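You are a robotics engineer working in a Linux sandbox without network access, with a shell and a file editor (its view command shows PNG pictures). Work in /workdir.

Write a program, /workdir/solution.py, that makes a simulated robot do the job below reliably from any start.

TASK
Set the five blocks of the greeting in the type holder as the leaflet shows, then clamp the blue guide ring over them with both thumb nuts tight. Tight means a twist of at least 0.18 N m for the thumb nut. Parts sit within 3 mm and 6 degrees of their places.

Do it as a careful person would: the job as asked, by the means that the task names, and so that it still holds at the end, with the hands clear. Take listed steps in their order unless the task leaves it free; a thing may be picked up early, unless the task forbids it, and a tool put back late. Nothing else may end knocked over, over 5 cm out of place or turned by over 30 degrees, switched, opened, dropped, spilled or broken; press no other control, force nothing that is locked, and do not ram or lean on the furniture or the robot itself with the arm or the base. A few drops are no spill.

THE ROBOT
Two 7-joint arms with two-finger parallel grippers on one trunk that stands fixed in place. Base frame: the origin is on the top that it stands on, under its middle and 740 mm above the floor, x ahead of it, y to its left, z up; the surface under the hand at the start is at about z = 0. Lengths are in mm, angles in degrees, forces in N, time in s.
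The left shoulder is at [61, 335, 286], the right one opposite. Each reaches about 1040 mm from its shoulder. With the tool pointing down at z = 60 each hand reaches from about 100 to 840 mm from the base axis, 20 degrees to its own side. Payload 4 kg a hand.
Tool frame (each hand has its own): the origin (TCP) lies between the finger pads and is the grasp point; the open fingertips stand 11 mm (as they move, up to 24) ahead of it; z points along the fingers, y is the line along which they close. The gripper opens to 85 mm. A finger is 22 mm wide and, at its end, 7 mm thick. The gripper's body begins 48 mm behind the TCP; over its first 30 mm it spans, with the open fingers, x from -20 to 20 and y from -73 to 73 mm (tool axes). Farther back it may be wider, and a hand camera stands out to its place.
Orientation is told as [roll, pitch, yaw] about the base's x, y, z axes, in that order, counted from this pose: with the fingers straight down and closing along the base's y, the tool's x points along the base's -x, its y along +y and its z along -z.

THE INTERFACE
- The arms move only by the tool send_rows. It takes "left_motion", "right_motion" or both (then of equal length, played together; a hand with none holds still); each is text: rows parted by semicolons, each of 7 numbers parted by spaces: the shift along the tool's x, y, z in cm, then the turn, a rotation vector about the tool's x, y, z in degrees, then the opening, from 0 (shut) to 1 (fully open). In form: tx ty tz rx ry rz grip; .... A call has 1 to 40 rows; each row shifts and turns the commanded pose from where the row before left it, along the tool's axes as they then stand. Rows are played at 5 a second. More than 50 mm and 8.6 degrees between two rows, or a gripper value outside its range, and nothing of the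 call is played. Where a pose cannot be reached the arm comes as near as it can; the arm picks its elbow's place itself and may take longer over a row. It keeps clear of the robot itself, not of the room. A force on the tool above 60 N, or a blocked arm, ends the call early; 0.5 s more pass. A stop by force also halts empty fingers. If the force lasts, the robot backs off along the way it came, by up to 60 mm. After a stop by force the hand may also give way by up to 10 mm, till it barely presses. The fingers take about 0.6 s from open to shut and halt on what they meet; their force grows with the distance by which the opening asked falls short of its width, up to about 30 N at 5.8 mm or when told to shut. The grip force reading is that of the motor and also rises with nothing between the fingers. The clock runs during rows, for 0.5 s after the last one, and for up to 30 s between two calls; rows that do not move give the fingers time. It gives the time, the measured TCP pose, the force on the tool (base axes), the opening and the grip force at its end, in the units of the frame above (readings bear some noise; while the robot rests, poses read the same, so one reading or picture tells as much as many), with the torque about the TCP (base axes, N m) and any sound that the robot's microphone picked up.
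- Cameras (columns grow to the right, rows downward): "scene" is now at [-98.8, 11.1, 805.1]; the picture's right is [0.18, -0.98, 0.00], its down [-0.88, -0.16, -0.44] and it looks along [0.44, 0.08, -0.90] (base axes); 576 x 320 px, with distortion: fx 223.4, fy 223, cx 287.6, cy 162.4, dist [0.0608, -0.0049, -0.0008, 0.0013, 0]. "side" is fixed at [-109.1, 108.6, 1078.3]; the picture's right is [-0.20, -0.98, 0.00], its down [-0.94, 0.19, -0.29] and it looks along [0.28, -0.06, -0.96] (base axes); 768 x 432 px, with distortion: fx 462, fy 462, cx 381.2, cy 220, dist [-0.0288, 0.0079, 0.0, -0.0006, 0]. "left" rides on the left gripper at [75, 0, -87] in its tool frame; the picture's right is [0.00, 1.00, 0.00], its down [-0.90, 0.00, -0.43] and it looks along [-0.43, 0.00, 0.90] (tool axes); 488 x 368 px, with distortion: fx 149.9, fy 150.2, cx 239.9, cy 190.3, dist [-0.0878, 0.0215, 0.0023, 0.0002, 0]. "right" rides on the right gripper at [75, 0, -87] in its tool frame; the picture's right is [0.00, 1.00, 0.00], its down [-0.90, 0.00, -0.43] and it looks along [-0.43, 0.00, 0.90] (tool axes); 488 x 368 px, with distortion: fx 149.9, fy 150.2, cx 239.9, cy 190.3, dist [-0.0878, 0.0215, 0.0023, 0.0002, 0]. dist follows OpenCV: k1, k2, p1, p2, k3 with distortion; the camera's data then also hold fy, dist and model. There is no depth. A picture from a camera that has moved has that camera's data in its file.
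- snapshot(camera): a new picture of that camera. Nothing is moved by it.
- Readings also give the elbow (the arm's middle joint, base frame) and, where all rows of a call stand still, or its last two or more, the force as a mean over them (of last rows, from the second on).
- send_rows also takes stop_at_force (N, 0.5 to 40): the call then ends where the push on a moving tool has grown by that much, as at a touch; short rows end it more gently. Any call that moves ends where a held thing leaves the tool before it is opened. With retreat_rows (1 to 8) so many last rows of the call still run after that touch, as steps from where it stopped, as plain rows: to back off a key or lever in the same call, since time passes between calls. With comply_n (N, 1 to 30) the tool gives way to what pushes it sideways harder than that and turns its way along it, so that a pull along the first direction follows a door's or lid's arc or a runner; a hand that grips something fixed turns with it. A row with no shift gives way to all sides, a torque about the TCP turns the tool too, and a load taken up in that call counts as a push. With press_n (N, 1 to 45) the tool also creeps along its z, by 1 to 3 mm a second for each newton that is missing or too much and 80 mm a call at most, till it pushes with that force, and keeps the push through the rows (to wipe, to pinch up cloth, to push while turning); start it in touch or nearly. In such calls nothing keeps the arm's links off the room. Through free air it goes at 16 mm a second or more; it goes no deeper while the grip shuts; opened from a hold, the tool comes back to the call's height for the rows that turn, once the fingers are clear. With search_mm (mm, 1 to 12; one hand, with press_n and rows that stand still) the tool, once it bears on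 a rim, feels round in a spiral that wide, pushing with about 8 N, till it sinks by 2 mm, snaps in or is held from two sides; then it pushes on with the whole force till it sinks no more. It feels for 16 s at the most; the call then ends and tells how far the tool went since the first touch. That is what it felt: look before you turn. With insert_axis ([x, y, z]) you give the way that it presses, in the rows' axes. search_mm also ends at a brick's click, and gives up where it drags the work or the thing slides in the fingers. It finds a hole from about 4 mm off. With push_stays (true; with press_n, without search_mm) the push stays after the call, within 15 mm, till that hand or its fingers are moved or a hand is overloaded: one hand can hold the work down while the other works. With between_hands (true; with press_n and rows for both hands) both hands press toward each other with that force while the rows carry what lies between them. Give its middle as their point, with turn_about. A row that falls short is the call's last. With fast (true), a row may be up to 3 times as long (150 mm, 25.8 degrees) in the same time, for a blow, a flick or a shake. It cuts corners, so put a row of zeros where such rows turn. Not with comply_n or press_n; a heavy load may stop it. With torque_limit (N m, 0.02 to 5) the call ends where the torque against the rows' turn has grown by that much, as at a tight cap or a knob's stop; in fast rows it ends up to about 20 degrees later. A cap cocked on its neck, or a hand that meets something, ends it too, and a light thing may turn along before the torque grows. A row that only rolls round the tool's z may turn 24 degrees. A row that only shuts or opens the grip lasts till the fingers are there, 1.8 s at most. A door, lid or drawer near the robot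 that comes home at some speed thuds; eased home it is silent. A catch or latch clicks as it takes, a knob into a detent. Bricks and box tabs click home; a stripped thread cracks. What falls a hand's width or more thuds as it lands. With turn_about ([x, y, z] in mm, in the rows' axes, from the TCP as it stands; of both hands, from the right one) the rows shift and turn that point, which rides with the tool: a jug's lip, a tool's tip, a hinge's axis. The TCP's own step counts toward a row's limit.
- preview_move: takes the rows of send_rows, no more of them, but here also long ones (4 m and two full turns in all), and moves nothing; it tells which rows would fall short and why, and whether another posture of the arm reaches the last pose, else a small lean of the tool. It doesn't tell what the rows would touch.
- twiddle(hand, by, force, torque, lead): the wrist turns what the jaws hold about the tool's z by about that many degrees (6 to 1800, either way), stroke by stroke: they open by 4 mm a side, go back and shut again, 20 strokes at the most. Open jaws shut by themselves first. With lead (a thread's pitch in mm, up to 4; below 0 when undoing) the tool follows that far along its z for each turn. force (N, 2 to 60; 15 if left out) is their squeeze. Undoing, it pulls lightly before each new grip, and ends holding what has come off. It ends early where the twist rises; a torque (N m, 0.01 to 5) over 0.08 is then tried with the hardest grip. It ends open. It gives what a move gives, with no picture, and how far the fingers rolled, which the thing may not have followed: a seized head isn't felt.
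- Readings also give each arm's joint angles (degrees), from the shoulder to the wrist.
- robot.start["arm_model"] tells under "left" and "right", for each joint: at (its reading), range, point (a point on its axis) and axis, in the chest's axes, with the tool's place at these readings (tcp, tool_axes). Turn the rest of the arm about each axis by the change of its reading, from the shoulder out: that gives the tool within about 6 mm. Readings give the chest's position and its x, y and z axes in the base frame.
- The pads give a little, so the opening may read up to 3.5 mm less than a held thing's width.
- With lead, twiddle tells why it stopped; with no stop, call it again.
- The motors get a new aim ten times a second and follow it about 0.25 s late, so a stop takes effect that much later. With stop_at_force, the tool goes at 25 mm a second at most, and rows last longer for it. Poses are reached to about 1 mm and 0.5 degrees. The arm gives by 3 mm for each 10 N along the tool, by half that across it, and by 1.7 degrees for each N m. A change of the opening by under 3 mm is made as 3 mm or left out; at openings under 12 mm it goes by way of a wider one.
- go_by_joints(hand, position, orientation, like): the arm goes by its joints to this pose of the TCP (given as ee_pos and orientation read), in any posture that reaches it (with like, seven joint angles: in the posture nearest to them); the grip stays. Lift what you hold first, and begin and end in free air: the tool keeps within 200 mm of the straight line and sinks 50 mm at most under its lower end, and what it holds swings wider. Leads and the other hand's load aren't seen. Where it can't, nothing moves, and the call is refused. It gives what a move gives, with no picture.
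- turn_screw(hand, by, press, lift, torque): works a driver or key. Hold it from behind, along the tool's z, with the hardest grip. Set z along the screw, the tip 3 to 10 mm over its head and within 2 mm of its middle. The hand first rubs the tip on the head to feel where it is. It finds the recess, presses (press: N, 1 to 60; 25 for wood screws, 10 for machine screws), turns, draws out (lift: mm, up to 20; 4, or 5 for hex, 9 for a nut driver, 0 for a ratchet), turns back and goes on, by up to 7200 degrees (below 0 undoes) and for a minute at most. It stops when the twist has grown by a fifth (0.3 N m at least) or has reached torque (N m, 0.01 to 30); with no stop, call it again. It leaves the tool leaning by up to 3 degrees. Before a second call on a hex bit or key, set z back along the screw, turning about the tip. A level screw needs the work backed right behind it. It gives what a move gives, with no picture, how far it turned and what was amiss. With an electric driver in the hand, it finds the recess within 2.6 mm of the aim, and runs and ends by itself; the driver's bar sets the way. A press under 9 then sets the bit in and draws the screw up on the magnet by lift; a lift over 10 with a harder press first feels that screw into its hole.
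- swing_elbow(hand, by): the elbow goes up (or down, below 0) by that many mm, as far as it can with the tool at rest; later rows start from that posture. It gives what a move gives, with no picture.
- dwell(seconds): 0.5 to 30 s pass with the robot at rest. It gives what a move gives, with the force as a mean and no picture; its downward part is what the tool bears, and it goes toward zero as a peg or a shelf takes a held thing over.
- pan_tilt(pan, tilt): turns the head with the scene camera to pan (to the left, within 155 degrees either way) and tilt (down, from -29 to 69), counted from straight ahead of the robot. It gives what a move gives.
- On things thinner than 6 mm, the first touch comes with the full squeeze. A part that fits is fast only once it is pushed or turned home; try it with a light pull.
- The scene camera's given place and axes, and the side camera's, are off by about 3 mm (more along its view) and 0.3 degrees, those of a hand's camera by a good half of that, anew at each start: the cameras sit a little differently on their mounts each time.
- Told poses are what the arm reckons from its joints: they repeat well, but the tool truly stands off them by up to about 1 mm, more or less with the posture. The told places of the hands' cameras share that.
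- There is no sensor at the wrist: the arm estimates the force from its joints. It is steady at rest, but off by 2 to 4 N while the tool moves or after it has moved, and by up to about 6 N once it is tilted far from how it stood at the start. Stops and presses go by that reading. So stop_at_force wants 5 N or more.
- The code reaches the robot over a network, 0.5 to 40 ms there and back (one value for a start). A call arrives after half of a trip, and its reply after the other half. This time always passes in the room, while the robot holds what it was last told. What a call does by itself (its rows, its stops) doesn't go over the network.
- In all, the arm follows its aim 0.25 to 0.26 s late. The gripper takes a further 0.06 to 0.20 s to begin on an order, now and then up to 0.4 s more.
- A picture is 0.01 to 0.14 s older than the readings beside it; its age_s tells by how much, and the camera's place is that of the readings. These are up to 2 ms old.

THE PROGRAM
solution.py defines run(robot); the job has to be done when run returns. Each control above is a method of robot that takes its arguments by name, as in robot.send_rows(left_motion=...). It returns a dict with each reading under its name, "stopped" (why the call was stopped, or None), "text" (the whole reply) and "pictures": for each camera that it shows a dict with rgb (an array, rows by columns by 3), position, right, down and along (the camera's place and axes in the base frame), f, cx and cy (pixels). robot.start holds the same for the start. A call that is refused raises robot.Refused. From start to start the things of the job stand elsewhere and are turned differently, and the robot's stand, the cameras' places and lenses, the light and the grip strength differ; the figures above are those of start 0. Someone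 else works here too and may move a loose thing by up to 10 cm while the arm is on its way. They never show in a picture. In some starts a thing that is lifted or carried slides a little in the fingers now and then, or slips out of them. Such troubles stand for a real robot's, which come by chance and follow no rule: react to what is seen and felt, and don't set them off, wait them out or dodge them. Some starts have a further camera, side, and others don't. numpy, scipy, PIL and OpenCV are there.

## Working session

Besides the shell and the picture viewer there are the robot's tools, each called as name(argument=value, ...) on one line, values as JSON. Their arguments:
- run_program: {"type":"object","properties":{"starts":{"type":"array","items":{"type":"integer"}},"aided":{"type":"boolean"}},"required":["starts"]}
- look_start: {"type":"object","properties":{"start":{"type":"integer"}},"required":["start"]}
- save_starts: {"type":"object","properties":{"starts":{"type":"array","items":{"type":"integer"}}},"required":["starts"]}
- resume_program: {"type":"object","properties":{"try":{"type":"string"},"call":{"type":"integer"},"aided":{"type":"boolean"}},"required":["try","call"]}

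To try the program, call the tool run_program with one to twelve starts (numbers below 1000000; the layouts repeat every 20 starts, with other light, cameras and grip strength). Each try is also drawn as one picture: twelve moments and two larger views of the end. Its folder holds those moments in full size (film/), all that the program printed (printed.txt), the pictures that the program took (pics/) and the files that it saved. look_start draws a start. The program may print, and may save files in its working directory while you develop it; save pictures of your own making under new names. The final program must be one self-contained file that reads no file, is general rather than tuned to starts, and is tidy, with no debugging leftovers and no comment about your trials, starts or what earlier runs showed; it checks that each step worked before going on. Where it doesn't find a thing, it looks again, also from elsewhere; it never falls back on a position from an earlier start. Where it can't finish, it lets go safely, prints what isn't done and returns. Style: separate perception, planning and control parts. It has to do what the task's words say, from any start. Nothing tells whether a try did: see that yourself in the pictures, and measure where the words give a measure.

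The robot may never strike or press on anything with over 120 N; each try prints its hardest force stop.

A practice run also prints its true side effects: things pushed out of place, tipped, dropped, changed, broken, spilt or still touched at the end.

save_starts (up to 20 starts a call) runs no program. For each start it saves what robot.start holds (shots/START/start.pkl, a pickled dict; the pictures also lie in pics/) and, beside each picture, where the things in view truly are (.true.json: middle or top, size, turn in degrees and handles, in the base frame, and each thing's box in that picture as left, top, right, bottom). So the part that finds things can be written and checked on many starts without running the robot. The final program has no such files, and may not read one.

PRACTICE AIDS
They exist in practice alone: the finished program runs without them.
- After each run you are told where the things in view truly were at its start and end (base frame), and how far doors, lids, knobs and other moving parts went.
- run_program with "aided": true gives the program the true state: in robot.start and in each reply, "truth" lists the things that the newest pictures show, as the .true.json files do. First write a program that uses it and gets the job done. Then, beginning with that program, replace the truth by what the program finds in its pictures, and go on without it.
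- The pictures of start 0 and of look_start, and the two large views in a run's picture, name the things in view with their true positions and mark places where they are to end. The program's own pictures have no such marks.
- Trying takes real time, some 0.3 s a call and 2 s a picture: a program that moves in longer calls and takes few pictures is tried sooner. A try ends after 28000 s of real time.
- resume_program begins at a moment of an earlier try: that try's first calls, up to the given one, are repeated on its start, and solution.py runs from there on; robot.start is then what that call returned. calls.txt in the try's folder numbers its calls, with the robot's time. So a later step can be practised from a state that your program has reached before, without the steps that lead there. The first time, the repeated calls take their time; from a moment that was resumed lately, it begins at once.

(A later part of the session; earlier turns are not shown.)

run_program(starts=[19,6,21,22,23,24,25,29], aided=true)

```text
start 19: the program ran to its end; ended at 1196 s after 561 calls; force stops 0; side effects: none; picture: runs/022_start19/film.png
truly, at the start (base frame, mm): type holder middle [194.0, 267.0, 22.0], turned 62.0 degrees; have type block middle [591.0, 301.0, 12.0], turned 16.0 degrees; shortest type block middle [385.0, 366.0, 12.0], turned -103.0 degrees; day type block middle [710.0, 329.0, 12.0], turned 69.0 degrees; heart type block middle [311.0, 160.0, 12.0], turned 96.0 degrees; lovely type block middle [439.0, 326.0, 12.0], turned -43.0 degrees; guide ring middle [313.0, -19.0, 15.0], turned -129.0 degrees; thumb nut middle [404.0, 49.0, 8.0], turned 29.0 degrees; thumb nut middle [423.0, 121.0, 8.0], turned -95.0 degrees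; ring rest middle [313.0, -19.0, 6.0], turned -129.0 degrees; leaflet middle [598.0, 12.0, 133.0], turned -136.0 degrees
truly, at the end (base frame, mm): type holder middle [193.0, 267.0, 22.0], turned 61.0 degrees; have type block middle [185.0, 282.0, 18.0], turned 62.0 degrees; shortest type block middle [171.0, 258.0, 18.0], turned 61.0 degrees; day type block middle [211.0, 270.0, 18.0], turned 62.0 degrees; heart type block middle [198.0, 246.0, 18.0], turned 62.0 degrees; lovely type block middle [193.0, 267.0, 18.0], turned 62.0 degrees; guide ring middle [193.0, 268.0, 28.0], turned -118.0 degrees; thumb nut middle [164.0, 214.0, 38.0], turned 22.0 degrees; thumb nut middle [222.0, 320.0, 38.0], turned -103.0 degrees
view [212. 288.  83.]
   [512] holder fit [192.15 266.94   0.13] yaw 61.78 tilt 0.00 0.99 72 34
   [512] likeness 0.95
   [512] in hand nut [ 0.07 -0.27  0.   -0.   -0.   -0.  ]
   [515] settle [ 0.2  -0.22  0.23 -0.07  0.12  0.08]
   [516] view [220. 321.  75.]
   [516] likeness 0.95
   [516] in hand nut [-0.04  0.14  0.   -0.    0.    0.  ]
   [518] peck [0. 0.] [ 0.4  0.8  5.9  0.1 -0.2 -0.1]
   [519] twiddle [221.  320.4  61.8] 38.8 793.7 ['fingers rolled: 890.0', 'strokes: 6']
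   [520] twiddle [220.3 320.9  59.3] 38.5 865.2 ['fingers rolled: 900.0', 'strokes: 6']
   [521] STOP the twist at the wrist rose to the torque asked for
   [521] twiddle [220.5 320.2  57.7] 38.5 921.5 ['fingers rolled: 373.0', 'strokes: 6']
   [523] STOP the twist at the wrist rose to the torque asked for
   [523] twiddle [220.4 320.   61.2] 38.5 937.3 ['fingers rolled: 52.0', 'strokes: 2']
   [528] pressed -0.8
== checkpoint 529 ['nut'] real 1696
== checkpoint 529 ['nut'] real 1696
   [529] move nut right True False 0 from [402.6   49.82   7.48] yaw -0.00 tilt 0.00 to [163.78 214.07  38.63] yaw 16.78 tilt 0.00 tool [402.6   49.82  27.94] yaw 60.00 tilt 180.00 25.8
   [533] view [403.  50.  77.]
   [533] track nut [0.4 0.6 0. ] 0.06
   [537] grip nut 25.9 [-0.  -0.3 -0.  -0.  -0.1  0. ]
   [538] likeness 0.94
   [538] in hand nut [-0.36 -0.02  0.    0.   -0.    0.  ]
   [542] view [156. 180.  82.]
   [542] holder fit [192.19 267.52  -0.67] yaw 61.88 tilt 0.01 1.0 69 42
   [542] likeness 0.95
   [542] in hand nut [ 0.01  0.22  0.   -0.    0.    0.  ]
   [545] settle [ 0.03  0.07  0.17  0.07 -0.11 -0.02]
   [546] view [164. 215.  74.]
   [546] likeness 0.96
   [546] in hand nut [-0.01 -0.22 -0.    0.    0.   -0.  ]
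   [548] peck [0. 0.] [0.2 0.1 6.5 0.  0.1 0. ]
   [549] twiddle [163.9 214.5  62.1] 39.2 1032.5 ['fingers rolled: 900.0', 'strokes: 6']
   [550] twiddle [163.5 215.1  59.7] 39.2 1104.0 ['fingers rolled: 900.0', 'strokes: 6']
   [551] STOP the twist at the wrist rose to the torque asked for
   [551] twiddle [163.8 213.9  59.3] 39.5 1153.2 ['fingers rolled: 373.0', 'strokes: 5']
   [552] twiddle [163.8 214.   59.3] 38.5 1162.7 ['fingers rolled: 120.0', 'strokes: 2']
   [553] STOP the twist at the wrist rose to the torque asked for
   [553] twiddle [163.5 214.   59.3] 38.8 1183.3 ['fingers rolled: 2.0', 'strokes: 2']
   [558] pressed 0.2
== checkpoint 559 [] real 2140
== checkpoint 559 [] real 2140
Done: the greeting is set, and the ring is clamped with both nuts tight.

start 6: the program ran to its end; ended at 870 s after 363 calls; force stops 0; side effects: none; picture: runs/022_start6/film.png
truly, at the start (base frame, mm): type holder middle [288.0, -31.0, 22.0], turned -125.0 degrees; have type block middle [438.0, 110.0, 12.0], turned -147.0 degrees; shortest type block middle [101.0, -3.0, 12.0], turned 7.0 degrees; day type block middle [387.0, 107.0, 12.0], turned 21.0 degrees; heart type block middle [339.0, 267.0, 12.0], turned -128.0 degrees; lovely type block middle [233.0, 225.0, 12.0], turned -27.0 degrees; guide ring middle [325.0, -252.0, 15.0], turned -90.0 degrees; thumb nut middle [413.0, -81.0, 8.0], turned 65.0 degrees; thumb nut middle [180.0, -213.0, 8.0], turned -122.0 degrees; leaflet middle [624.0, -99.0, 133.0], turned -89.0 degrees; ring rest middle [325.0, -252.0, 6.0], turned -90.0 degrees
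truly, at the end (base frame, mm): type holder middle [287.0, -31.0, 22.0], turned -125.0 degrees; have type block middle [280.0, -15.0, 18.0], turned 55.0 degrees; shortest type block middle [265.0, -37.0, 18.0], turned 55.0 degrees; day type block middle [305.0, -30.0, 18.0], turned 55.0 degrees; heart type block middle [290.0, -52.0, 18.0], turned 55.0 degrees; lovely type block middle [288.0, -31.0, 18.0], turned 55.0 degrees; guide ring middle [286.0, -31.0, 28.0], turned -125.0 degrees; thumb nut middle [321.0, 18.0, 38.0], turned 37.0 degrees; thumb nut middle [253.0, -80.0, 38.0], turned -136.0 degrees
  [313] holder fit [287.55 -31.35   0.18] yaw 54.65 tilt 0.00 0.95 71 40
   [313] likeness 0.96
   [313] in hand nut [-0.12 -0.19  0.    0.   -0.    0.  ]
   [316] settle [-0.    0.24 -0.04 -0.05  0.22  0.05]
   [317] view [321.  16.  75.]
   [317] likeness 0.96
   [317] in hand nut [-0.05  0.08 -0.    0.    0.   -0.  ]
   [319] peck [0. 0.] [ 0.1  0.1  5.8  0.1 -0.1 -0.1]
   [320] twiddle [321.5  18.   62.9] 38.8 502.1 ['fingers rolled: 940.0', 'strokes: 6']
   [321] twiddle [321.5  18.2  60.9] 38.4 573.6 ['fingers rolled: 900.0', 'strokes: 6']
   [322] STOP the twist at the wrist rose to the torque asked for
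   [322] twiddle [321.4  18.5  60.3] 38.4 613.3 ['fingers rolled: 331.0', 'strokes: 4']
   [323] STOP the twist at the wrist rose to the torque asked for
   [323] twiddle [321.4  18.5  60. ] 38.4 630.6 ['fingers rolled: 2.0', 'strokes: 2']
   [328] pressed -0.6
== checkpoint 329 ['nut'] real 1310
== checkpoint 329 ['nut'] real 1310
   [329] move nut left True False 0 from [ 179.84 -214.59    7.5 ] yaw 0.00 tilt 0.00 to [252.84 -80.29  38.68] yaw 9.65 tilt 0.00 tool [ 179.84 -214.59   27.96] yaw -75.00 tilt 180.00 25.8
   [333] view [ 179. -215.   76.]
   [333] track nut [-0.3  0.2 -0. ] 0.071
   [337] grip nut 25.1 [ 0.2  0.6  0.  -0.   0.1 -0.3]
   [338] likeness 0.92
   [338] in hand nut [-0.12 -0.34  0.   -0.   -0.    0.  ]
   [342] view [237. -48.  81.]
   [342] holder fit [286.69 -31.48  -0.14] yaw 54.99 tilt 0.00 1.0 47 29
   [342] likeness 0.95
   [342] in hand nut [-0.17 -0.15  0.   -0.    0.   -0.  ]
   [345] view [258. -12.  80.]
   [345] holder fit [286.71 -31.36   0.04] yaw 55.02 tilt 0.02 0.99 81 41
   [348] settle [-0.03 -0.21  0.77  0.02 -0.31 -0.08]
   [349] view [251. -81.  74.]
   [349] likeness 0.94
   [349] in hand nut [-0.03  0.09  0.    0.   -0.    0.  ]
   [351] peck [0. 0.] [0.8 0.  6.  0.  0.2 0.1]
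   [352] twiddle [252.  -80.5  62.6] 38.4 732.6 ['fingers rolled: 930.0', 'strokes: 6']
   [353] twiddle [252.5 -80.1  60.3] 38.4 804.1 ['fingers rolled: 900.0', 'strokes: 6']
   [354] STOP the twist at the wrist rose to the torque asked for
   [354] twiddle [252.1 -79.9  58.5] 38.4 844.1 ['fingers rolled: 322.0', 'strokes: 4']
   [355] STOP the twist at the wrist rose to the torque asked for
   [355] twiddle [252.2 -80.   58.3] 38.4 855.5 ['fingers rolled: 2.0', 'strokes: 2']
   [360] pressed -0.4
== checkpoint 361 [] real 1763
== checkpoint 361 [] real 1763
Done: the greeting is set, and the ring is clamped with both nuts tight.

start 21: the program ran to its end; ended at 4901 s after 1702 calls; force stops 0; side effects: none; picture: runs/022_start21/film.png
truly, at the start (base frame, mm): type holder middle [411.0, 166.0, 22.0], turned -35.0 degrees; have type block middle [281.0, 279.0, 12.0], turned -104.0 degrees; shortest type block middle [358.0, 447.0, 12.0], turned 132.0 degrees; day type block middle [287.0, 441.0, 12.0], turned 174.0 degrees; heart type block middle [379.0, 294.0, 12.0], turned 141.0 degrees; lovely type block middle [259.0, 137.0, 12.0], turned -179.0 degrees; guide ring middle [163.0, -46.0, 15.0], turned -160.0 degrees; thumb nut middle [377.0, 3.0, 8.0], turned 41.0 degrees; thumb nut middle [297.0, 69.0, 8.0], turned 45.0 degrees; leaflet middle [513.0, -72.0, 133.0], turned -132.0 degrees; ring rest middle [163.0, -46.0, 6.0], turned -160.0 degrees
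truly, at the end (base frame, mm): type holder middle [410.0, 166.0, 22.0], turned -34.0 degrees; have type block middle [394.0, 158.0, 18.0], turned 146.0 degrees; shortest type block middle [417.0, 143.0, 18.0], turned 146.0 degrees; day type block middle [408.0, 184.0, 18.0], turned 146.0 degrees; heart type block middle [431.0, 169.0, 18.0], turned 146.0 degrees; lovely type block middle [409.0, 165.0, 18.0], turned 146.0 degrees; guide ring middle [410.0, 166.0, 28.0], turned -34.0 degrees; thumb nut middle [360.0, 199.0, 38.0], turned 27.0 degrees; thumb nut middle [459.0, 132.0, 38.0], turned 31.0 degrees; leaflet middle [513.0, -72.0, 133.0], turned -132.0 degrees

   [1642] twiddle [459.6 132.6  60.5] 39.2 4420.5 ['fingers rolled: 720.0', 'strokes: 7']
   [1643] STOP the twist at the wrist rose to the torque asked for
   [1643] twiddle [459.9 130.9  61.3] 39.6 4497.0 ['fingers rolled: 473.0', 'strokes: 7']
   [1644] twiddle [460.3 131.2  61.5] 38.4 4506.2 ['fingers rolled: 120.0', 'strokes: 2']
   [1645] STOP the twist at the wrist rose to the torque asked for
   [1645] twiddle [460.  131.5  61.8] 38.8 4543.9 ['fingers rolled: 203.0', 'strokes: 4']
   [1650] pressed -0.3
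== checkpoint 1651 ['nut'] real 9072
== checkpoint 1651 ['nut'] real 9072
   [1651] move nut left True False 0 from [377.65   3.01   7.56] yaw 0.00 tilt 0.01 to [362.05 200.53  38.49] yaw 10.43 tilt 0.00 tool [377.64   3.01  28.02] yaw -45.00 tilt 179.99 25.8
   [1655] view [379.   3.  75.]
   [1655] track nut [-0.5 -0.1  0. ] 0.073
   [1659] grip nut 26.0 [-0.6  0.6 -0.2  0.1  0.2 -0.3]
   [1660] likeness 0.98
   [1660] in hand nut [-1.06  0.63  0.    0.    0.   -0.  ]
   [1664] view [335. 222.  81.]
   [1664] holder fit [411.57 165.96   0.04] yaw 145.32 tilt 0.00 1.0 65 44
   [1664] likeness 0.98
   [1664] in hand nut [-0.    0.28  0.   -0.    0.   -0.  ]
   [1666] settle [-0.2  -0.16 -0.02  0.06  0.08  0.12]
   [1667] view [365. 202.  74.]
   [1667] likeness 0.96
   [1667] in hand nut [ 0.   -0.14  0.    0.   -0.    0.  ]
   [1669] peck [0. 0.] [ 0.5  0.2 12.8 -0.1 -0.1 -0.1]
   [1672] peck [0.6 0. ] [ 1.  -0.3 12.8 -0.1 -0.1 -0.1]
   [1675] peck [-0.6  0. ] [-0.2  0.6 12.9 -0.1 -0.1 -0.1]
   [1678] peck [0.  0.6] [-0.9 -0.6 12.  -0.1 -0.1 -0.1]
   [1681] peck [-0.  -0.6] [ 0.7  0.7 12.7 -0.1 -0.1 -0.1]
   [1684] peck [0.8 0.8] [ 0.9 -1.2 12.7 -0.1 -0.1 -0.1]
   [1689] peck [0.  1.2] [-1.4 -0.5  5.4 -0.1 -0.1 -0. ]
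   [1690] twiddle [361.1 199.6  61.8] 38.8 4668.8 ['fingers rolled: 930.0', 'strokes: 6']
   [1691] twiddle [361.  199.8  60.1] 38.4 4740.3 ['fingers rolled: 900.0', 'strokes: 6']
   [1692] twiddle [360.2 199.4  59.2] 38.4 4799.9 ['fingers rolled: 428.0', 'strokes: 6']
   [1693] STOP the twist at the wrist rose to the torque asked for
   [1693] twiddle [360.3 199.6  60.9] 38.8 4872.9 ['fingers rolled: 313.0', 'strokes: 10']
   [1694] STOP the twist at the wrist rose to the torque asked for
   [1694] twiddle [360.2 199.3  60.8] 39.6 4885.5 ['fingers rolled: 21.0', 'strokes: 2']
   [1699] pressed -0.3
== checkpoint 1700 [] real 9606
== checkpoint 1700 [] real 9606
Done: the greeting is set, and the ring is clamped with both nuts tight.

start 22: the program ran to its end; ended at 818 s after 329 calls; force stops 0; side effects: none; picture: runs/022_start22/film.png
truly, at the start (base frame, mm): type holder middle [217.0, -74.0, 22.0], turned 80.0 degrees; have type block middle [410.0, 177.0, 12.0], turned -177.0 degrees; shortest type block middle [296.0, 67.0, 12.0], turned -148.0 degrees; day type block middle [424.0, -42.0, 12.0], turned 163.0 degrees; heart type block middle [284.0, 117.0, 12.0], turned 96.0 degrees; lovely type block middle [246.0, 119.0, 12.0], turned 73.0 degrees; guide ring middle [391.0, -212.0, 15.0], turned -86.0 degrees; thumb nut middle [350.0, 80.0, 8.0], turned -159.0 degrees; thumb nut middle [53.0, -108.0, 8.0], turned 130.0 degrees; leaflet middle [566.0, -13.0, 133.0], turned -93.0 degrees; ring rest middle [391.0, -212.0, 6.0], turned -86.0 degrees
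truly, at the end (base frame, mm): type holder middle [217.0, -74.0, 22.0], turned 80.0 degrees; have type block middle [204.0, -63.0, 18.0], turned 79.0 degrees; shortest type block middle [199.0, -89.0, 18.0], turned 79.0 degrees; day type block middle [233.0, -65.0, 18.0], turned 80.0 degrees; heart type block middle [228.0, -92.0, 18.0], turned 80.0 degrees; lovely type block middle [217.0, -74.0, 18.0], turned 80.0 degrees; guide ring middle [216.0, -74.0, 28.0], turned -100.0 degrees; thumb nut middle [206.0, -133.0, 38.0], turned 165.0 degrees; thumb nut middle [228.0, -15.0, 38.0], turned 143.0 degrees
  0.  -0.2]
   [266] peck [0.6 0. ] [ 0.6 -0.5 12.2 -0.1  0.  -0.2]
   [269] peck [-0.6  0. ] [ 0.4  1.2  5.  -0.1  0.  -0.2]
   [270] twiddle [228.1 -14.4  60.8] 38.4 428.6 ['fingers rolled: 950.0', 'strokes: 6']
   [271] twiddle [227.8 -14.3  57.9] 38.1 500.5 ['fingers rolled: 900.0', 'strokes: 6']
   [272] STOP the twist at the wrist rose to the torque asked for
   [272] twiddle [228.  -14.3  56.1] 38.1 539.5 ['fingers rolled: 322.0', 'strokes: 4']
   [274] STOP the twist at the wrist rose to the torque asked for
   [274] twiddle [227.9 -14.4  59.8] 38.4 551.9 ['fingers rolled: 1.0', 'strokes: 2']
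   [280] pressed -0.6
== checkpoint 281 ['nut'] real 1223
== checkpoint 281 ['nut'] real 1223
   [281] move nut left True False 0 from [350.7   79.     7.49] yaw -0.00 tilt 0.00 to [ 206.95 -133.41   38.78] yaw -10.48 tilt 0.00 tool [350.7   79.    27.94] yaw -45.00 tilt 180.00 25.8
   [285] view [350.  78.  76.]
   [285] track nut [ 0.1  0.7 -0. ] 0.057
   [289] grip nut 25.5 [-0.2  0.2 -1.  -0.2 -0.1 -0.2]
   [290] likeness 0.96
   [290] in hand nut [-0.14 -0.99  0.   -0.    0.   -0.  ]
   [294] view [ 185. -106.   80.]
   [294] holder fit [217.78 -74.77   0.01] yaw 79.71 tilt 0.00 1.0 46 32
   [294] likeness 0.89
   [294] in hand nut [-0.   -0.28  0.   -0.   -0.    0.  ]
   [297] view [185. -61.  80.]
   [297] holder fit [217.45 -74.27   0.  ] yaw 79.58 tilt 0.01 0.75 58 40
   [301] settle [-0.2  -0.33 -0.27 -0.09 -0.06 -0.12]
   [302] view [ 205. -135.   73.]
   [302] likeness 0.91
   [302] in hand nut [ 0.07  0.21  0.    0.   -0.    0.  ]
   [304] peck [0. 0.] [ 0.3 -0.1 13.1  0.1  0.1  0.1]
   [307] peck [0.6 0. ] [ 0.3 -0.5 13.2  0.1  0.1  0.1]
   [310] peck [-0.6  0. ] [-0.3  0.3 13.2  0.1  0.1  0.1]
   [313] peck [0.  0.6] [-0.5 -0.4 12.9  0.1  0.1  0.1]
   [316] peck [-0.  -0.6] [ 1.5  0.8  5.8  0.1 -0.   0.1]
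   [317] twiddle [ 206.7 -132.6   61. ] 39.2 677.1 ['fingers rolled: 940.0', 'strokes: 6']
   [318] twiddle [ 206.5 -133.    58.4] 38.4 748.6 ['fingers rolled: 900.0', 'strokes: 6']
   [319] STOP the twist at the wrist rose to the torque asked for
   [319] twiddle [ 206.6 -132.9   56.2] 38.1 788.0 ['fingers rolled: 322.0', 'strokes: 4']
   [321] STOP the twist at the wrist rose to the torque asked for
   [321] twiddle [ 206.1 -132.7   60.1] 38.4 803.2 ['fingers rolled: 31.0', 'strokes: 2']
   [326] pressed -0.0
== checkpoint 327 [] real 1791
== checkpoint 327 [] real 1791
Done: the greeting is set, and the ring is clamped with both nuts tight.

start 23: the program ran to its end; ended at 807 s after 330 calls; force stops 0; side effects: none; picture: runs/022_start23/film.png
truly, at the start (base frame, mm): type holder middle [269.0, 176.0, 22.0], turned 144.0 degrees; have type block middle [541.0, 252.0, 12.0], turned -59.0 degrees; shortest type block middle [438.0, 235.0, 12.0], turned -75.0 degrees; day type block middle [341.0, 343.0, 12.0], turned 177.0 degrees; heart type block middle [405.0, 311.0, 12.0], turned 60.0 degrees; lovely type block middle [313.0, 23.0, 12.0], turned -32.0 degrees; guide ring middle [144.0, -75.0, 15.0], turned -147.0 degrees; thumb nut middle [123.0, 69.0, 8.0], turned -94.0 degrees; thumb nut middle [63.0, 125.0, 8.0], turned -145.0 degrees; leaflet middle [454.0, -59.0, 133.0], turned -132.0 degrees; ring rest middle [144.0, -75.0, 6.0], turned -147.0 degrees
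truly, at the end (base frame, mm): type holder middle [268.0, 177.0, 22.0], turned 144.0 degrees; have type block middle [284.0, 183.0, 18.0], turned -36.0 degrees; shortest type block middle [262.0, 199.0, 18.0], turned -36.0 degrees; day type block middle [269.0, 159.0, 18.0], turned -37.0 degrees; heart type block middle [248.0, 175.0, 18.0], turned -36.0 degrees; lovely type block middle [269.0, 177.0, 18.0], turned -36.0 degrees; guide ring middle [268.0, 176.0, 28.0], turned -36.0 degrees; thumb nut middle [220.0, 212.0, 38.0], turned -114.0 degrees; thumb nut middle [317.0, 141.0, 38.0], turned 151.0 degrees; leaflet middle [454.0, -59.0, 133.0], turned -132.0 degrees
  75.]
   [274] likeness 0.98
   [274] in hand nut [ 0.3 -0.  -0.   0.  -0.  -0. ]
   [276] peck [0. 0.] [ 0.2  0.7 12.9  0.2  0.2 -0.2]
   [279] peck [0.6 0. ] [ 0.4  1.1 12.7  0.2  0.2 -0.2]
   [282] peck [-0.6  0. ] [ 0.2 -0.3 12.5  0.2  0.2 -0.2]
   [285] peck [0.  0.6] [ 0.6 -0.5  5.9  0.1  0.1 -0.2]
   [286] twiddle [317.2 141.1  61.9] 38.4 434.1 ['fingers rolled: 910.0', 'strokes: 6']
   [287] twiddle [316.9 141.3  59.4] 38.4 506.0 ['fingers rolled: 900.0', 'strokes: 6']
   [288] STOP the twist at the wrist rose to the torque asked for
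   [288] twiddle [316.9 140.7  56.5] 38.0 554.3 ['fingers rolled: 373.0', 'strokes: 5']
   [290] STOP the twist at the wrist rose to the torque asked for
   [290] twiddle [316.7 140.7  61.4] 38.4 567.0 ['fingers rolled: 1.0', 'strokes: 2']
   [295] pressed -0.1
== checkpoint 296 ['nut'] real 1245
== checkpoint 296 ['nut'] real 1245
   [296] move nut right True False 0 from [123.27  71.06   7.5 ] yaw -0.00 tilt 0.01 to [220.51 212.74  38.49] yaw 8.47 tilt 0.00 tool [123.27  71.07  27.96] yaw 75.00 tilt 179.99 25.8
   [300] view [122.  72.  76.]
   [300] holder fit [268.77 177.77  -0.  ] yaw -36.48 tilt 0.00 0.66 37 7
   [300] track nut [-0.6 -0.2  0. ] 0.057
   [304] grip nut 25.6 [-0.1  0.1 -0.1  0.2 -0.1  0. ]
   [305] likeness 0.94
   [305] in hand nut [-0.57  0.98 -0.    0.    0.   -0.  ]
   [309] view [215. 179.  81.]
   [309] holder fit [268.8  177.32   0.01] yaw -36.46 tilt 0.00 0.98 46 29
   [309] likeness 0.92
   [309] in hand nut [ 0.19 -0.46 -0.    0.   -0.    0.  ]
   [312] view [255. 145.  81.]
   [312] holder fit [268.66 177.38   0.11] yaw -36.53 tilt 0.02 0.96 75 40
   [315] settle [0.11 0.01 0.42 0.01 0.02 0.17]
   [316] view [219. 214.  74.]
   [316] likeness 0.94
   [316] in hand nut [-0.19  0.46 -0.   -0.   -0.   -0.  ]
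   [318] peck [0. 0.] [ 0.6  0.1  5.7 -0.1 -0.  -0.2]
   [319] twiddle [220.2 212.9  62.2] 38.0 663.5 ['fingers rolled: 920.0', 'strokes: 6']
   [320] twiddle [220.2 211.9  60. ] 38.0 735.1 ['fingers rolled: 900.0', 'strokes: 6']
   [321] STOP the twist at the wrist rose to the torque asked for
   [321] twiddle [220.4 212.1  60.4] 38.4 783.1 ['fingers rolled: 361.0', 'strokes: 5']
   [322] STOP the twist at the wrist rose to the torque asked for
   [322] twiddle [220.1 211.9  60.4] 38.4 794.5 ['fingers rolled: 0.0', 'strokes: 2']
   [327] pressed -0.2
== checkpoint 328 [] real 1730
== checkpoint 328 [] real 1730
Done: the greeting is set, and the ring is clamped with both nuts tight.

start 24: the program ran to its end; ended at 1245 s after 643 calls; force stops 0; side effects: none; picture: runs/022_start24/film.png
truly, at the start (base frame, mm): type holder middle [333.0, 446.0, 22.0], turned 140.0 degrees; have type block middle [654.0, 484.0, 12.0], turned -163.0 degrees; shortest type block middle [402.0, 284.0, 12.0], turned -138.0 degrees; day type block middle [505.0, 568.0, 12.0], turned 29.0 degrees; heart type block middle [629.0, 524.0, 12.0], turned 62.0 degrees; lovely type block middle [461.0, 354.0, 12.0], turned -4.0 degrees; guide ring middle [272.0, 202.0, 15.0], turned -165.0 degrees; thumb nut middle [255.0, 389.0, 8.0], turned -75.0 degrees; thumb nut middle [237.0, 62.0, 8.0], turned 5.0 degrees; leaflet middle [556.0, 153.0, 133.0], turned -132.0 degrees; ring rest middle [272.0, 202.0, 6.0], turned -165.0 degrees
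truly, at the end (base frame, mm): type holder middle [333.0, 446.0, 22.0], turned 140.0 degrees; have type block middle [316.0, 441.0, 18.0], turned 140.0 degrees; shortest type block middle [337.0, 424.0, 18.0], turned 140.0 degrees; day type block middle [333.0, 464.0, 18.0], turned 140.0 degrees; heart type block middle [354.0, 447.0, 18.0], turned 140.0 degrees; lovely type block middle [333.0, 446.0, 18.0], turned 140.0 degrees; guide ring middle [333.0, 447.0, 28.0], turned 140.0 degrees; thumb nut middle [379.0, 407.0, 38.0], turned -97.0 degrees; thumb nut middle [287.0, 485.0, 38.0], turned 75.0 degrees
 False 0 from [256.87 389.29   7.5 ] yaw -0.00 tilt 0.00 to [360.  300.    7.5] yaw 0.00 tilt 0.00 tool [261.85 389.29  28.72] yaw 0.00 tilt 168.00 25.8
   [583] view [262. 390.  78.]
   [583] holder fit [334.05 446.56   0.  ] yaw 139.73 tilt 0.01 0.89 58 36
   [583] track nut [0.3 0.2 0. ] 0.061
   [586] grip nut 25.4 [-0.8 -0.4 -0.1 -0.   0.1 -0.3]
   [590] view [364. 300.  83.]
   [590] holder fit [338.64 442.97   0.03] yaw 139.54 tilt 0.00 0.84 57 28
   [592] set down nut 0.1
== checkpoint 594 ['nut'] real 1879
   [594] hint nut [359. 299.   8.] 0 0.0 False
   [598] view [325. 304.  66.]
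   [598] holder fit [339.41 443.59  -0.81] yaw 139.53 tilt 0.02 0.62 52 34
   [598] track nut [-0.   0.4  0. ] 0.064
   [598] move nut left True False 0 from [359.13 299.72   7.5 ] yaw -0.30 tilt 0.00 to [385.07 404.65  37.67] yaw 4.53 tilt 0.02 tool [359.13 299.72  27.95] yaw -0.30 tilt 180.00 25.8
   [602] view [359. 301.  77.]
   [602] holder fit [338.92 442.77  -0.  ] yaw 139.72 tilt 0.00 0.69 34 22
   [602] track nut [-0.3  0.3 -0. ] 0.064
   [605] grip nut 25.4 [-1.3 -0.7 -0.3 -0.2  0.  -0.2]
   [606] likeness 0.98
   [606] in hand nut [-0.1  0.7 -0.   0.   0.  -0. ]
   [610] view [348. 403.  81.]
   [610] holder fit [334.37 446.99  -0.03] yaw 139.70 tilt 0.00 0.98 42 31
   [610] likeness 0.93
   [610] in hand nut [ 0.2  0.2 -0.   0.  -0.  -0. ]
   [613] view [306. 432.  82.]
   [613] holder fit [333.78 447.3    0.07] yaw 139.72 tilt 0.01 0.93 65 36
   [617] settle [-0.25  0.08 -0.14  0.11  0.01  0.32]
   [618] view [379. 410.  75.]
   [618] likeness 0.94
   [618] in hand nut [ 0.2  -0.1  -0.01  0.   -0.   -0.  ]
   [620] peck [0. 0.] [-0.3 -0.8 12.4 -0.1 -0.  -0.3]
   [623] peck [0.6 0. ] [ 0.7  0.3 12.9 -0.1 -0.  -0.3]
   [626] peck [-0.6  0. ] [-0.6 -0.3 13.  -0.1 -0.  -0.3]
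   [629] peck [0.  0.6] [ 0.3 -1.3  5.8 -0.1 -0.   0.2]
   [630] twiddle [379.2 407.3  61.8] 38.2 1106.5 ['fingers rolled: 940.0', 'strokes: 6']
   [631] twiddle [378.8 407.3  57.5] 37.8 1177.6 ['fingers rolled: 900.0', 'strokes: 6']
   [633] STOP the twist at the wrist rose to the torque asked for
   [633] twiddle [379.1 407.4  59.5] 38.2 1217.5 ['fingers rolled: 322.0', 'strokes: 4']
   [634] STOP the twist at the wrist rose to the torque asked for
   [634] twiddle [379.9 407.9  59.5] 38.2 1228.9 ['fingers rolled: 2.0', 'strokes: 2']
   [640] pressed 0.2
== checkpoint 641 [] real 2363
== checkpoint 641 [] real 2363
Done: the greeting is set, and the ring is clamped with both nuts tight.

start 25: the program ran to its end; ended at 1089 s after 494 calls; force stops 0; side effects: none; picture: runs/022_start25/film.png
truly, at the start (base frame, mm): type holder middle [443.0, 293.0, 22.0], turned 44.0 degrees; have type block middle [593.0, 215.0, 12.0], turned -72.0 degrees; shortest type block middle [502.0, 183.0, 12.0], turned 175.0 degrees; day type block middle [421.0, 64.0, 12.0], turned 110.0 degrees; heart type block middle [410.0, 403.0, 12.0], turned -74.0 degrees; lovely type block middle [446.0, 454.0, 12.0], turned 55.0 degrees; guide ring middle [308.0, -29.0, 15.0], turned -131.0 degrees; thumb nut middle [212.0, 198.0, 8.0], turned 158.0 degrees; thumb nut middle [304.0, 81.0, 8.0], turned -38.0 degrees; ring rest middle [308.0, -29.0, 6.0], turned -131.0 degrees; leaflet middle [609.0, 13.0, 133.0], turned -135.0 degrees
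truly, at the end (base frame, mm): type holder middle [443.0, 293.0, 22.0], turned 43.0 degrees; have type block middle [439.0, 310.0, 18.0], turned 43.0 degrees; shortest type block middle [420.0, 291.0, 18.0], turned 43.0 degrees; day type block middle [461.0, 290.0, 18.0], turned 43.0 degrees; heart type block middle [442.0, 272.0, 18.0], turned 43.0 degrees; lovely type block middle [443.0, 293.0, 18.0], turned 44.0 degrees; guide ring middle [443.0, 293.0, 28.0], turned 44.0 degrees; thumb nut middle [400.0, 252.0, 38.0], turned 19.0 degrees; thumb nut middle [487.0, 334.0, 38.0], turned -23.0 degrees
7 [('nut', 0.059)]
   [450] view [514. 135.  65.]
   [450] identify [521. 141.  12.] 662 [('a', 0.134), ('nut', 0.07)]
   [453] elbow [324. 223. 596.] [307.  179.9 591.9] [-32.3  43.1 -16.7  92.4  15.8  46.7 -13.5]
   [454] view [530. 137.  65.]
   [454] identify [521. 141.  12.] 699 [('a', 0.13), ('nut', 0.054)]
   [457] elbow [318. 229. 603.] [300.1 181.  597.9] [-32.9  41.9 -18.8  96.   17.7  44.8  96.2]
   [458] view [520. 151.  65.]
   [458] holder fit [446.44 290.82   0.19] yaw 40.40 tilt 0.01 0.32 20 28
   [458] identify [520. 141.  12.] 670 [('a', 0.156), ('nut', 0.063)]
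   [458] stray nut 632 flat 1.052 [520.63 141.36   7.86] yaw -36.75 tilt 0.00 free 1.062 [519.89 141.     8.28] yaw -123.50 tilt 16.91
   [458] stray purity 1.00
   [458] track nut [-0.2 -0.2 -0. ] 0.058
   [458] found nut [520.48 141.16   7.5 ] yaw -36.75 tilt 0.00 False False
   [458] hint holder [443. 293.   0.] 0 0.0 False
   [461] view [453. 260.  65.]
   [461] holder fit [442.56 292.59   0.22] yaw 43.63 tilt 0.01 0.97 74 42
== checkpoint 461 ['nut'] real 1623
   [461] move nut left True False 0 from [520.48 141.16   7.5 ] yaw -36.75 tilt 0.00 to [399.13 251.19  38.72] yaw -46.37 tilt 0.01 tool [520.48 141.16  27.96] yaw -6.75 tilt 180.00 25.8
   [465] view [520. 142.  76.]
   [465] track nut [0.  0.5 0. ] 0.051
   [469] grip nut 25.9 [ 0.7  0.9 -0.3  0.1 -0.1  0.1]
   [470] likeness 0.98
   [470] in hand nut [ 0.79  0.23 -0.    0.    0.    0.  ]
   [474] view [365. 263.  80.]
   [474] holder fit [442.23 292.81   0.04] yaw 43.68 tilt 0.01 0.68 54 40
   [474] likeness 0.98
   [474] in hand nut [ 0.12  0.19  0.    0.   -0.    0.  ]
   [478] settle [ 0.26 -0.35  0.24 -0.03  0.22 -0.02]
   [479] view [398. 253.  74.]
   [479] likeness 0.97
   [479] in hand nut [ 0.14 -0.04  0.    0.    0.   -0.  ]
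   [481] peck [0. 0.] [ 0.5 -0.1  6.  -0.2 -0.3 -0.1]
   [482] twiddle [399.5 251.3  61.6] 38.9 952.1 ['fingers rolled: 940.0', 'strokes: 6']
   [483] twiddle [399.3 252.2  59.8] 38.9 1023.9 ['fingers rolled: 900.0', 'strokes: 6']
   [484] STOP the twist at the wrist rose to the torque asked for
   [484] twiddle [399.2 251.8  59. ] 39.1 1062.6 ['fingers rolled: 322.0', 'strokes: 4']
   [485] STOP the twist at the wrist rose to the torque asked for
   [485] twiddle [399.5 251.7  58.8] 38.4 1074.0 ['fingers rolled: 1.0', 'strokes: 2']
   [491] pressed -0.4
== checkpoint 492 [] real 2031
== checkpoint 492 [] real 2031
Done: the greeting is set, and the ring is clamped with both nuts tight.

start 29: the program ran to its end; ended at 980 s after 388 calls; force stops 0; side effects: none; picture: runs/022_start29/film.png
truly, at the start (base frame, mm): type holder middle [269.0, 231.0, 22.0], turned 2.0 degrees; have type block middle [277.0, 140.0, 12.0], turned -156.0 degrees; shortest type block middle [208.0, 598.0, 12.0], turned 165.0 degrees; day type block middle [217.0, 340.0, 12.0], turned 170.0 degrees; heart type block middle [241.0, 406.0, 12.0], turned -146.0 degrees; lovely type block middle [341.0, 349.0, 12.0], turned -51.0 degrees; guide ring middle [385.0, 80.0, 15.0], turned -67.0 degrees; thumb nut middle [477.0, 229.0, 8.0], turned 147.0 degrees; thumb nut middle [130.0, 135.0, 8.0], turned 27.0 degrees; ring rest middle [385.0, 80.0, 6.0], turned -67.0 degrees; leaflet middle [619.0, 255.0, 133.0], turned -90.0 degrees
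truly, at the end (base frame, mm): type holder middle [269.0, 232.0, 22.0], turned 2.0 degrees; have type block middle [278.0, 246.0, 18.0], turned 2.0 degrees; shortest type block middle [251.0, 246.0, 18.0], turned 2.0 degrees; day type block middle [282.0, 218.0, 18.0], turned 2.0 degrees; heart type block middle [254.0, 217.0, 18.0], turned 2.0 degrees; lovely type block middle [270.0, 232.0, 18.0], turned 2.0 degrees; guide ring middle [270.0, 232.0, 28.0], turned -178.0 degrees; thumb nut middle [329.0, 233.0, 38.0], turned 124.0 degrees; thumb nut middle [209.0, 230.0, 38.0], turned 6.0 degrees
lled: 910.0', 'strokes: 6']
   [323] twiddle [209.4 230.5  59.1] 38.3 594.1 ['fingers rolled: 900.0', 'strokes: 6']
   [324] STOP the twist at the wrist rose to the torque asked for
   [324] twiddle [208.5 229.6  59.2] 38.3 649.8 ['fingers rolled: 373.0', 'strokes: 6']
   [325] STOP the twist at the wrist rose to the torque asked for
   [325] twiddle [208.7 229.8  59. ] 38.3 663.0 ['fingers rolled: 28.0', 'strokes: 2']
   [330] pressed -0.7
== checkpoint 331 ['nut'] real 1368
== checkpoint 331 ['nut'] real 1368
   [331] move nut right True False 0 from [476.7  229.22   7.5 ] yaw 0.00 tilt 0.00 to [329.16 233.53  38.72] yaw 1.67 tilt 0.01 tool [476.7  229.22  27.95] yaw 60.00 tilt 180.00 25.8
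   [335] view [477. 230.  76.]
   [335] track nut [ 0.2  0.1 -0. ] 0.059
   [339] grip nut 25.9 [ 0.1 -0.6 -0.  -0.   0.1 -0.2]
   [340] likeness 0.98
   [340] in hand nut [-1.48  0.04  0.   -0.   -0.    0.  ]
   [344] view [313. 205.  81.]
   [344] holder fit [269.9  231.8    0.07] yaw 1.47 tilt 0.00 0.88 61 26
   [344] likeness 0.98
   [344] in hand nut [-0.12  0.19  0.    0.   -0.   -0.  ]
   [348] settle [-0.01 -0.21 -0.31  0.17 -0.32  0.17]
   [349] view [331. 235.  75.]
   [349] likeness 0.98
   [349] in hand nut [-0.01 -0.22  0.    0.   -0.    0.  ]
   [351] peck [0. 0.] [-0.1  0.3 12.8 -0.2  0.3 -0.2]
   [354] peck [0.6 0. ] [ 0.2  0.6 12.8 -0.2  0.3 -0.2]
   [357] peck [-0.6  0. ] [ 0.2 -0.3 12.9 -0.2  0.3 -0.2]
   [360] peck [0.  0.6] [ 0.3  0.  12.7 -0.2  0.3 -0.2]
   [363] peck [-0.  -0.6] [ 0.   0.8 12.8 -0.2  0.3 -0.2]
   [366] peck [0.8 0.8] [ 1.3  0.1 12.8 -0.2  0.3 -0.2]
   [369] peck [0.  1.2] [ 1.2 -0.1 12.7 -0.2  0.3 -0.2]
   [372] peck [-0.8  0.8] [ 0.3 -0.8 12.9 -0.2  0.3 -0.2]
   [375] peck [-1.2  0. ] [-1.2 -0.7  5.7 -0.2  0.2 -0.1]
   [376] twiddle [328.6 233.5  63. ] 38.9 797.7 ['fingers rolled: 900.0', 'strokes: 6']
   [377] twiddle [328.2 232.8  61.1] 38.9 868.9 ['fingers rolled: 900.0', 'strokes: 6']
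   [378] twiddle [328.8 233.5  59.4] 38.3 929.8 ['fingers rolled: 428.0', 'strokes: 6']
   [379] STOP the twist at the wrist rose to the torque asked for
   [379] twiddle [328.8 233.4  59.1] 38.3 953.6 ['fingers rolled: 61.0', 'strokes: 3']
   [380] STOP the twist at the wrist rose to the torque asked for
   [380] twiddle [328.7 233.2  59. ] 38.3 964.9 ['fingers rolled: 1.0', 'strokes: 2']
   [385] pressed -0.5
== checkpoint 386 [] real 1904
== checkpoint 386 [] real 1904
Done: the greeting is set, and the ring is clamped with both nuts tight.
```

```bash
cd /workdir; for s in 19 6 22 23 24 25 29; do echo "=== $s"; grep -n "Trying\|straight\|no way\|preview\|While\|Traceback\|SOUND" runs/022_start$s/printed.txt | cut -c1-170 | head -30; done
```

```text
=== 19
106:Trying again: stopped in row 4 (right hand): the held thing left the tool; the commanded pose is now the measured one
213:Trying again: stopped in row 10 (right hand): the held thing left the tool; the commanded pose is now the measured one
233:Trying again: the grip on the have is not as wide as it should be
295:Trying again: the have has slid in the fingers
=== 6
115:Trying again: the have has slid in the fingers
=== 22
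=== 23
=== 24
257:Trying again: the ring does not go down over the blocks
310:Trying again: the ring does not go down over the blocks
354:Trying again: the ring does not go down over the blocks
399:Trying again: the ring does not go down over the blocks
=== 25
149:Trying again: stopped in row 7 (left hand): the held thing left the tool; the commanded pose is now the measured one
289:Trying again: stopped in row 7 (left hand): the held thing left the tool; the commanded pose is now the measured one
356:Trying again: stopped in row 9 (left hand): the held thing left the tool; the commanded pose is now the measured one
=== 29
```

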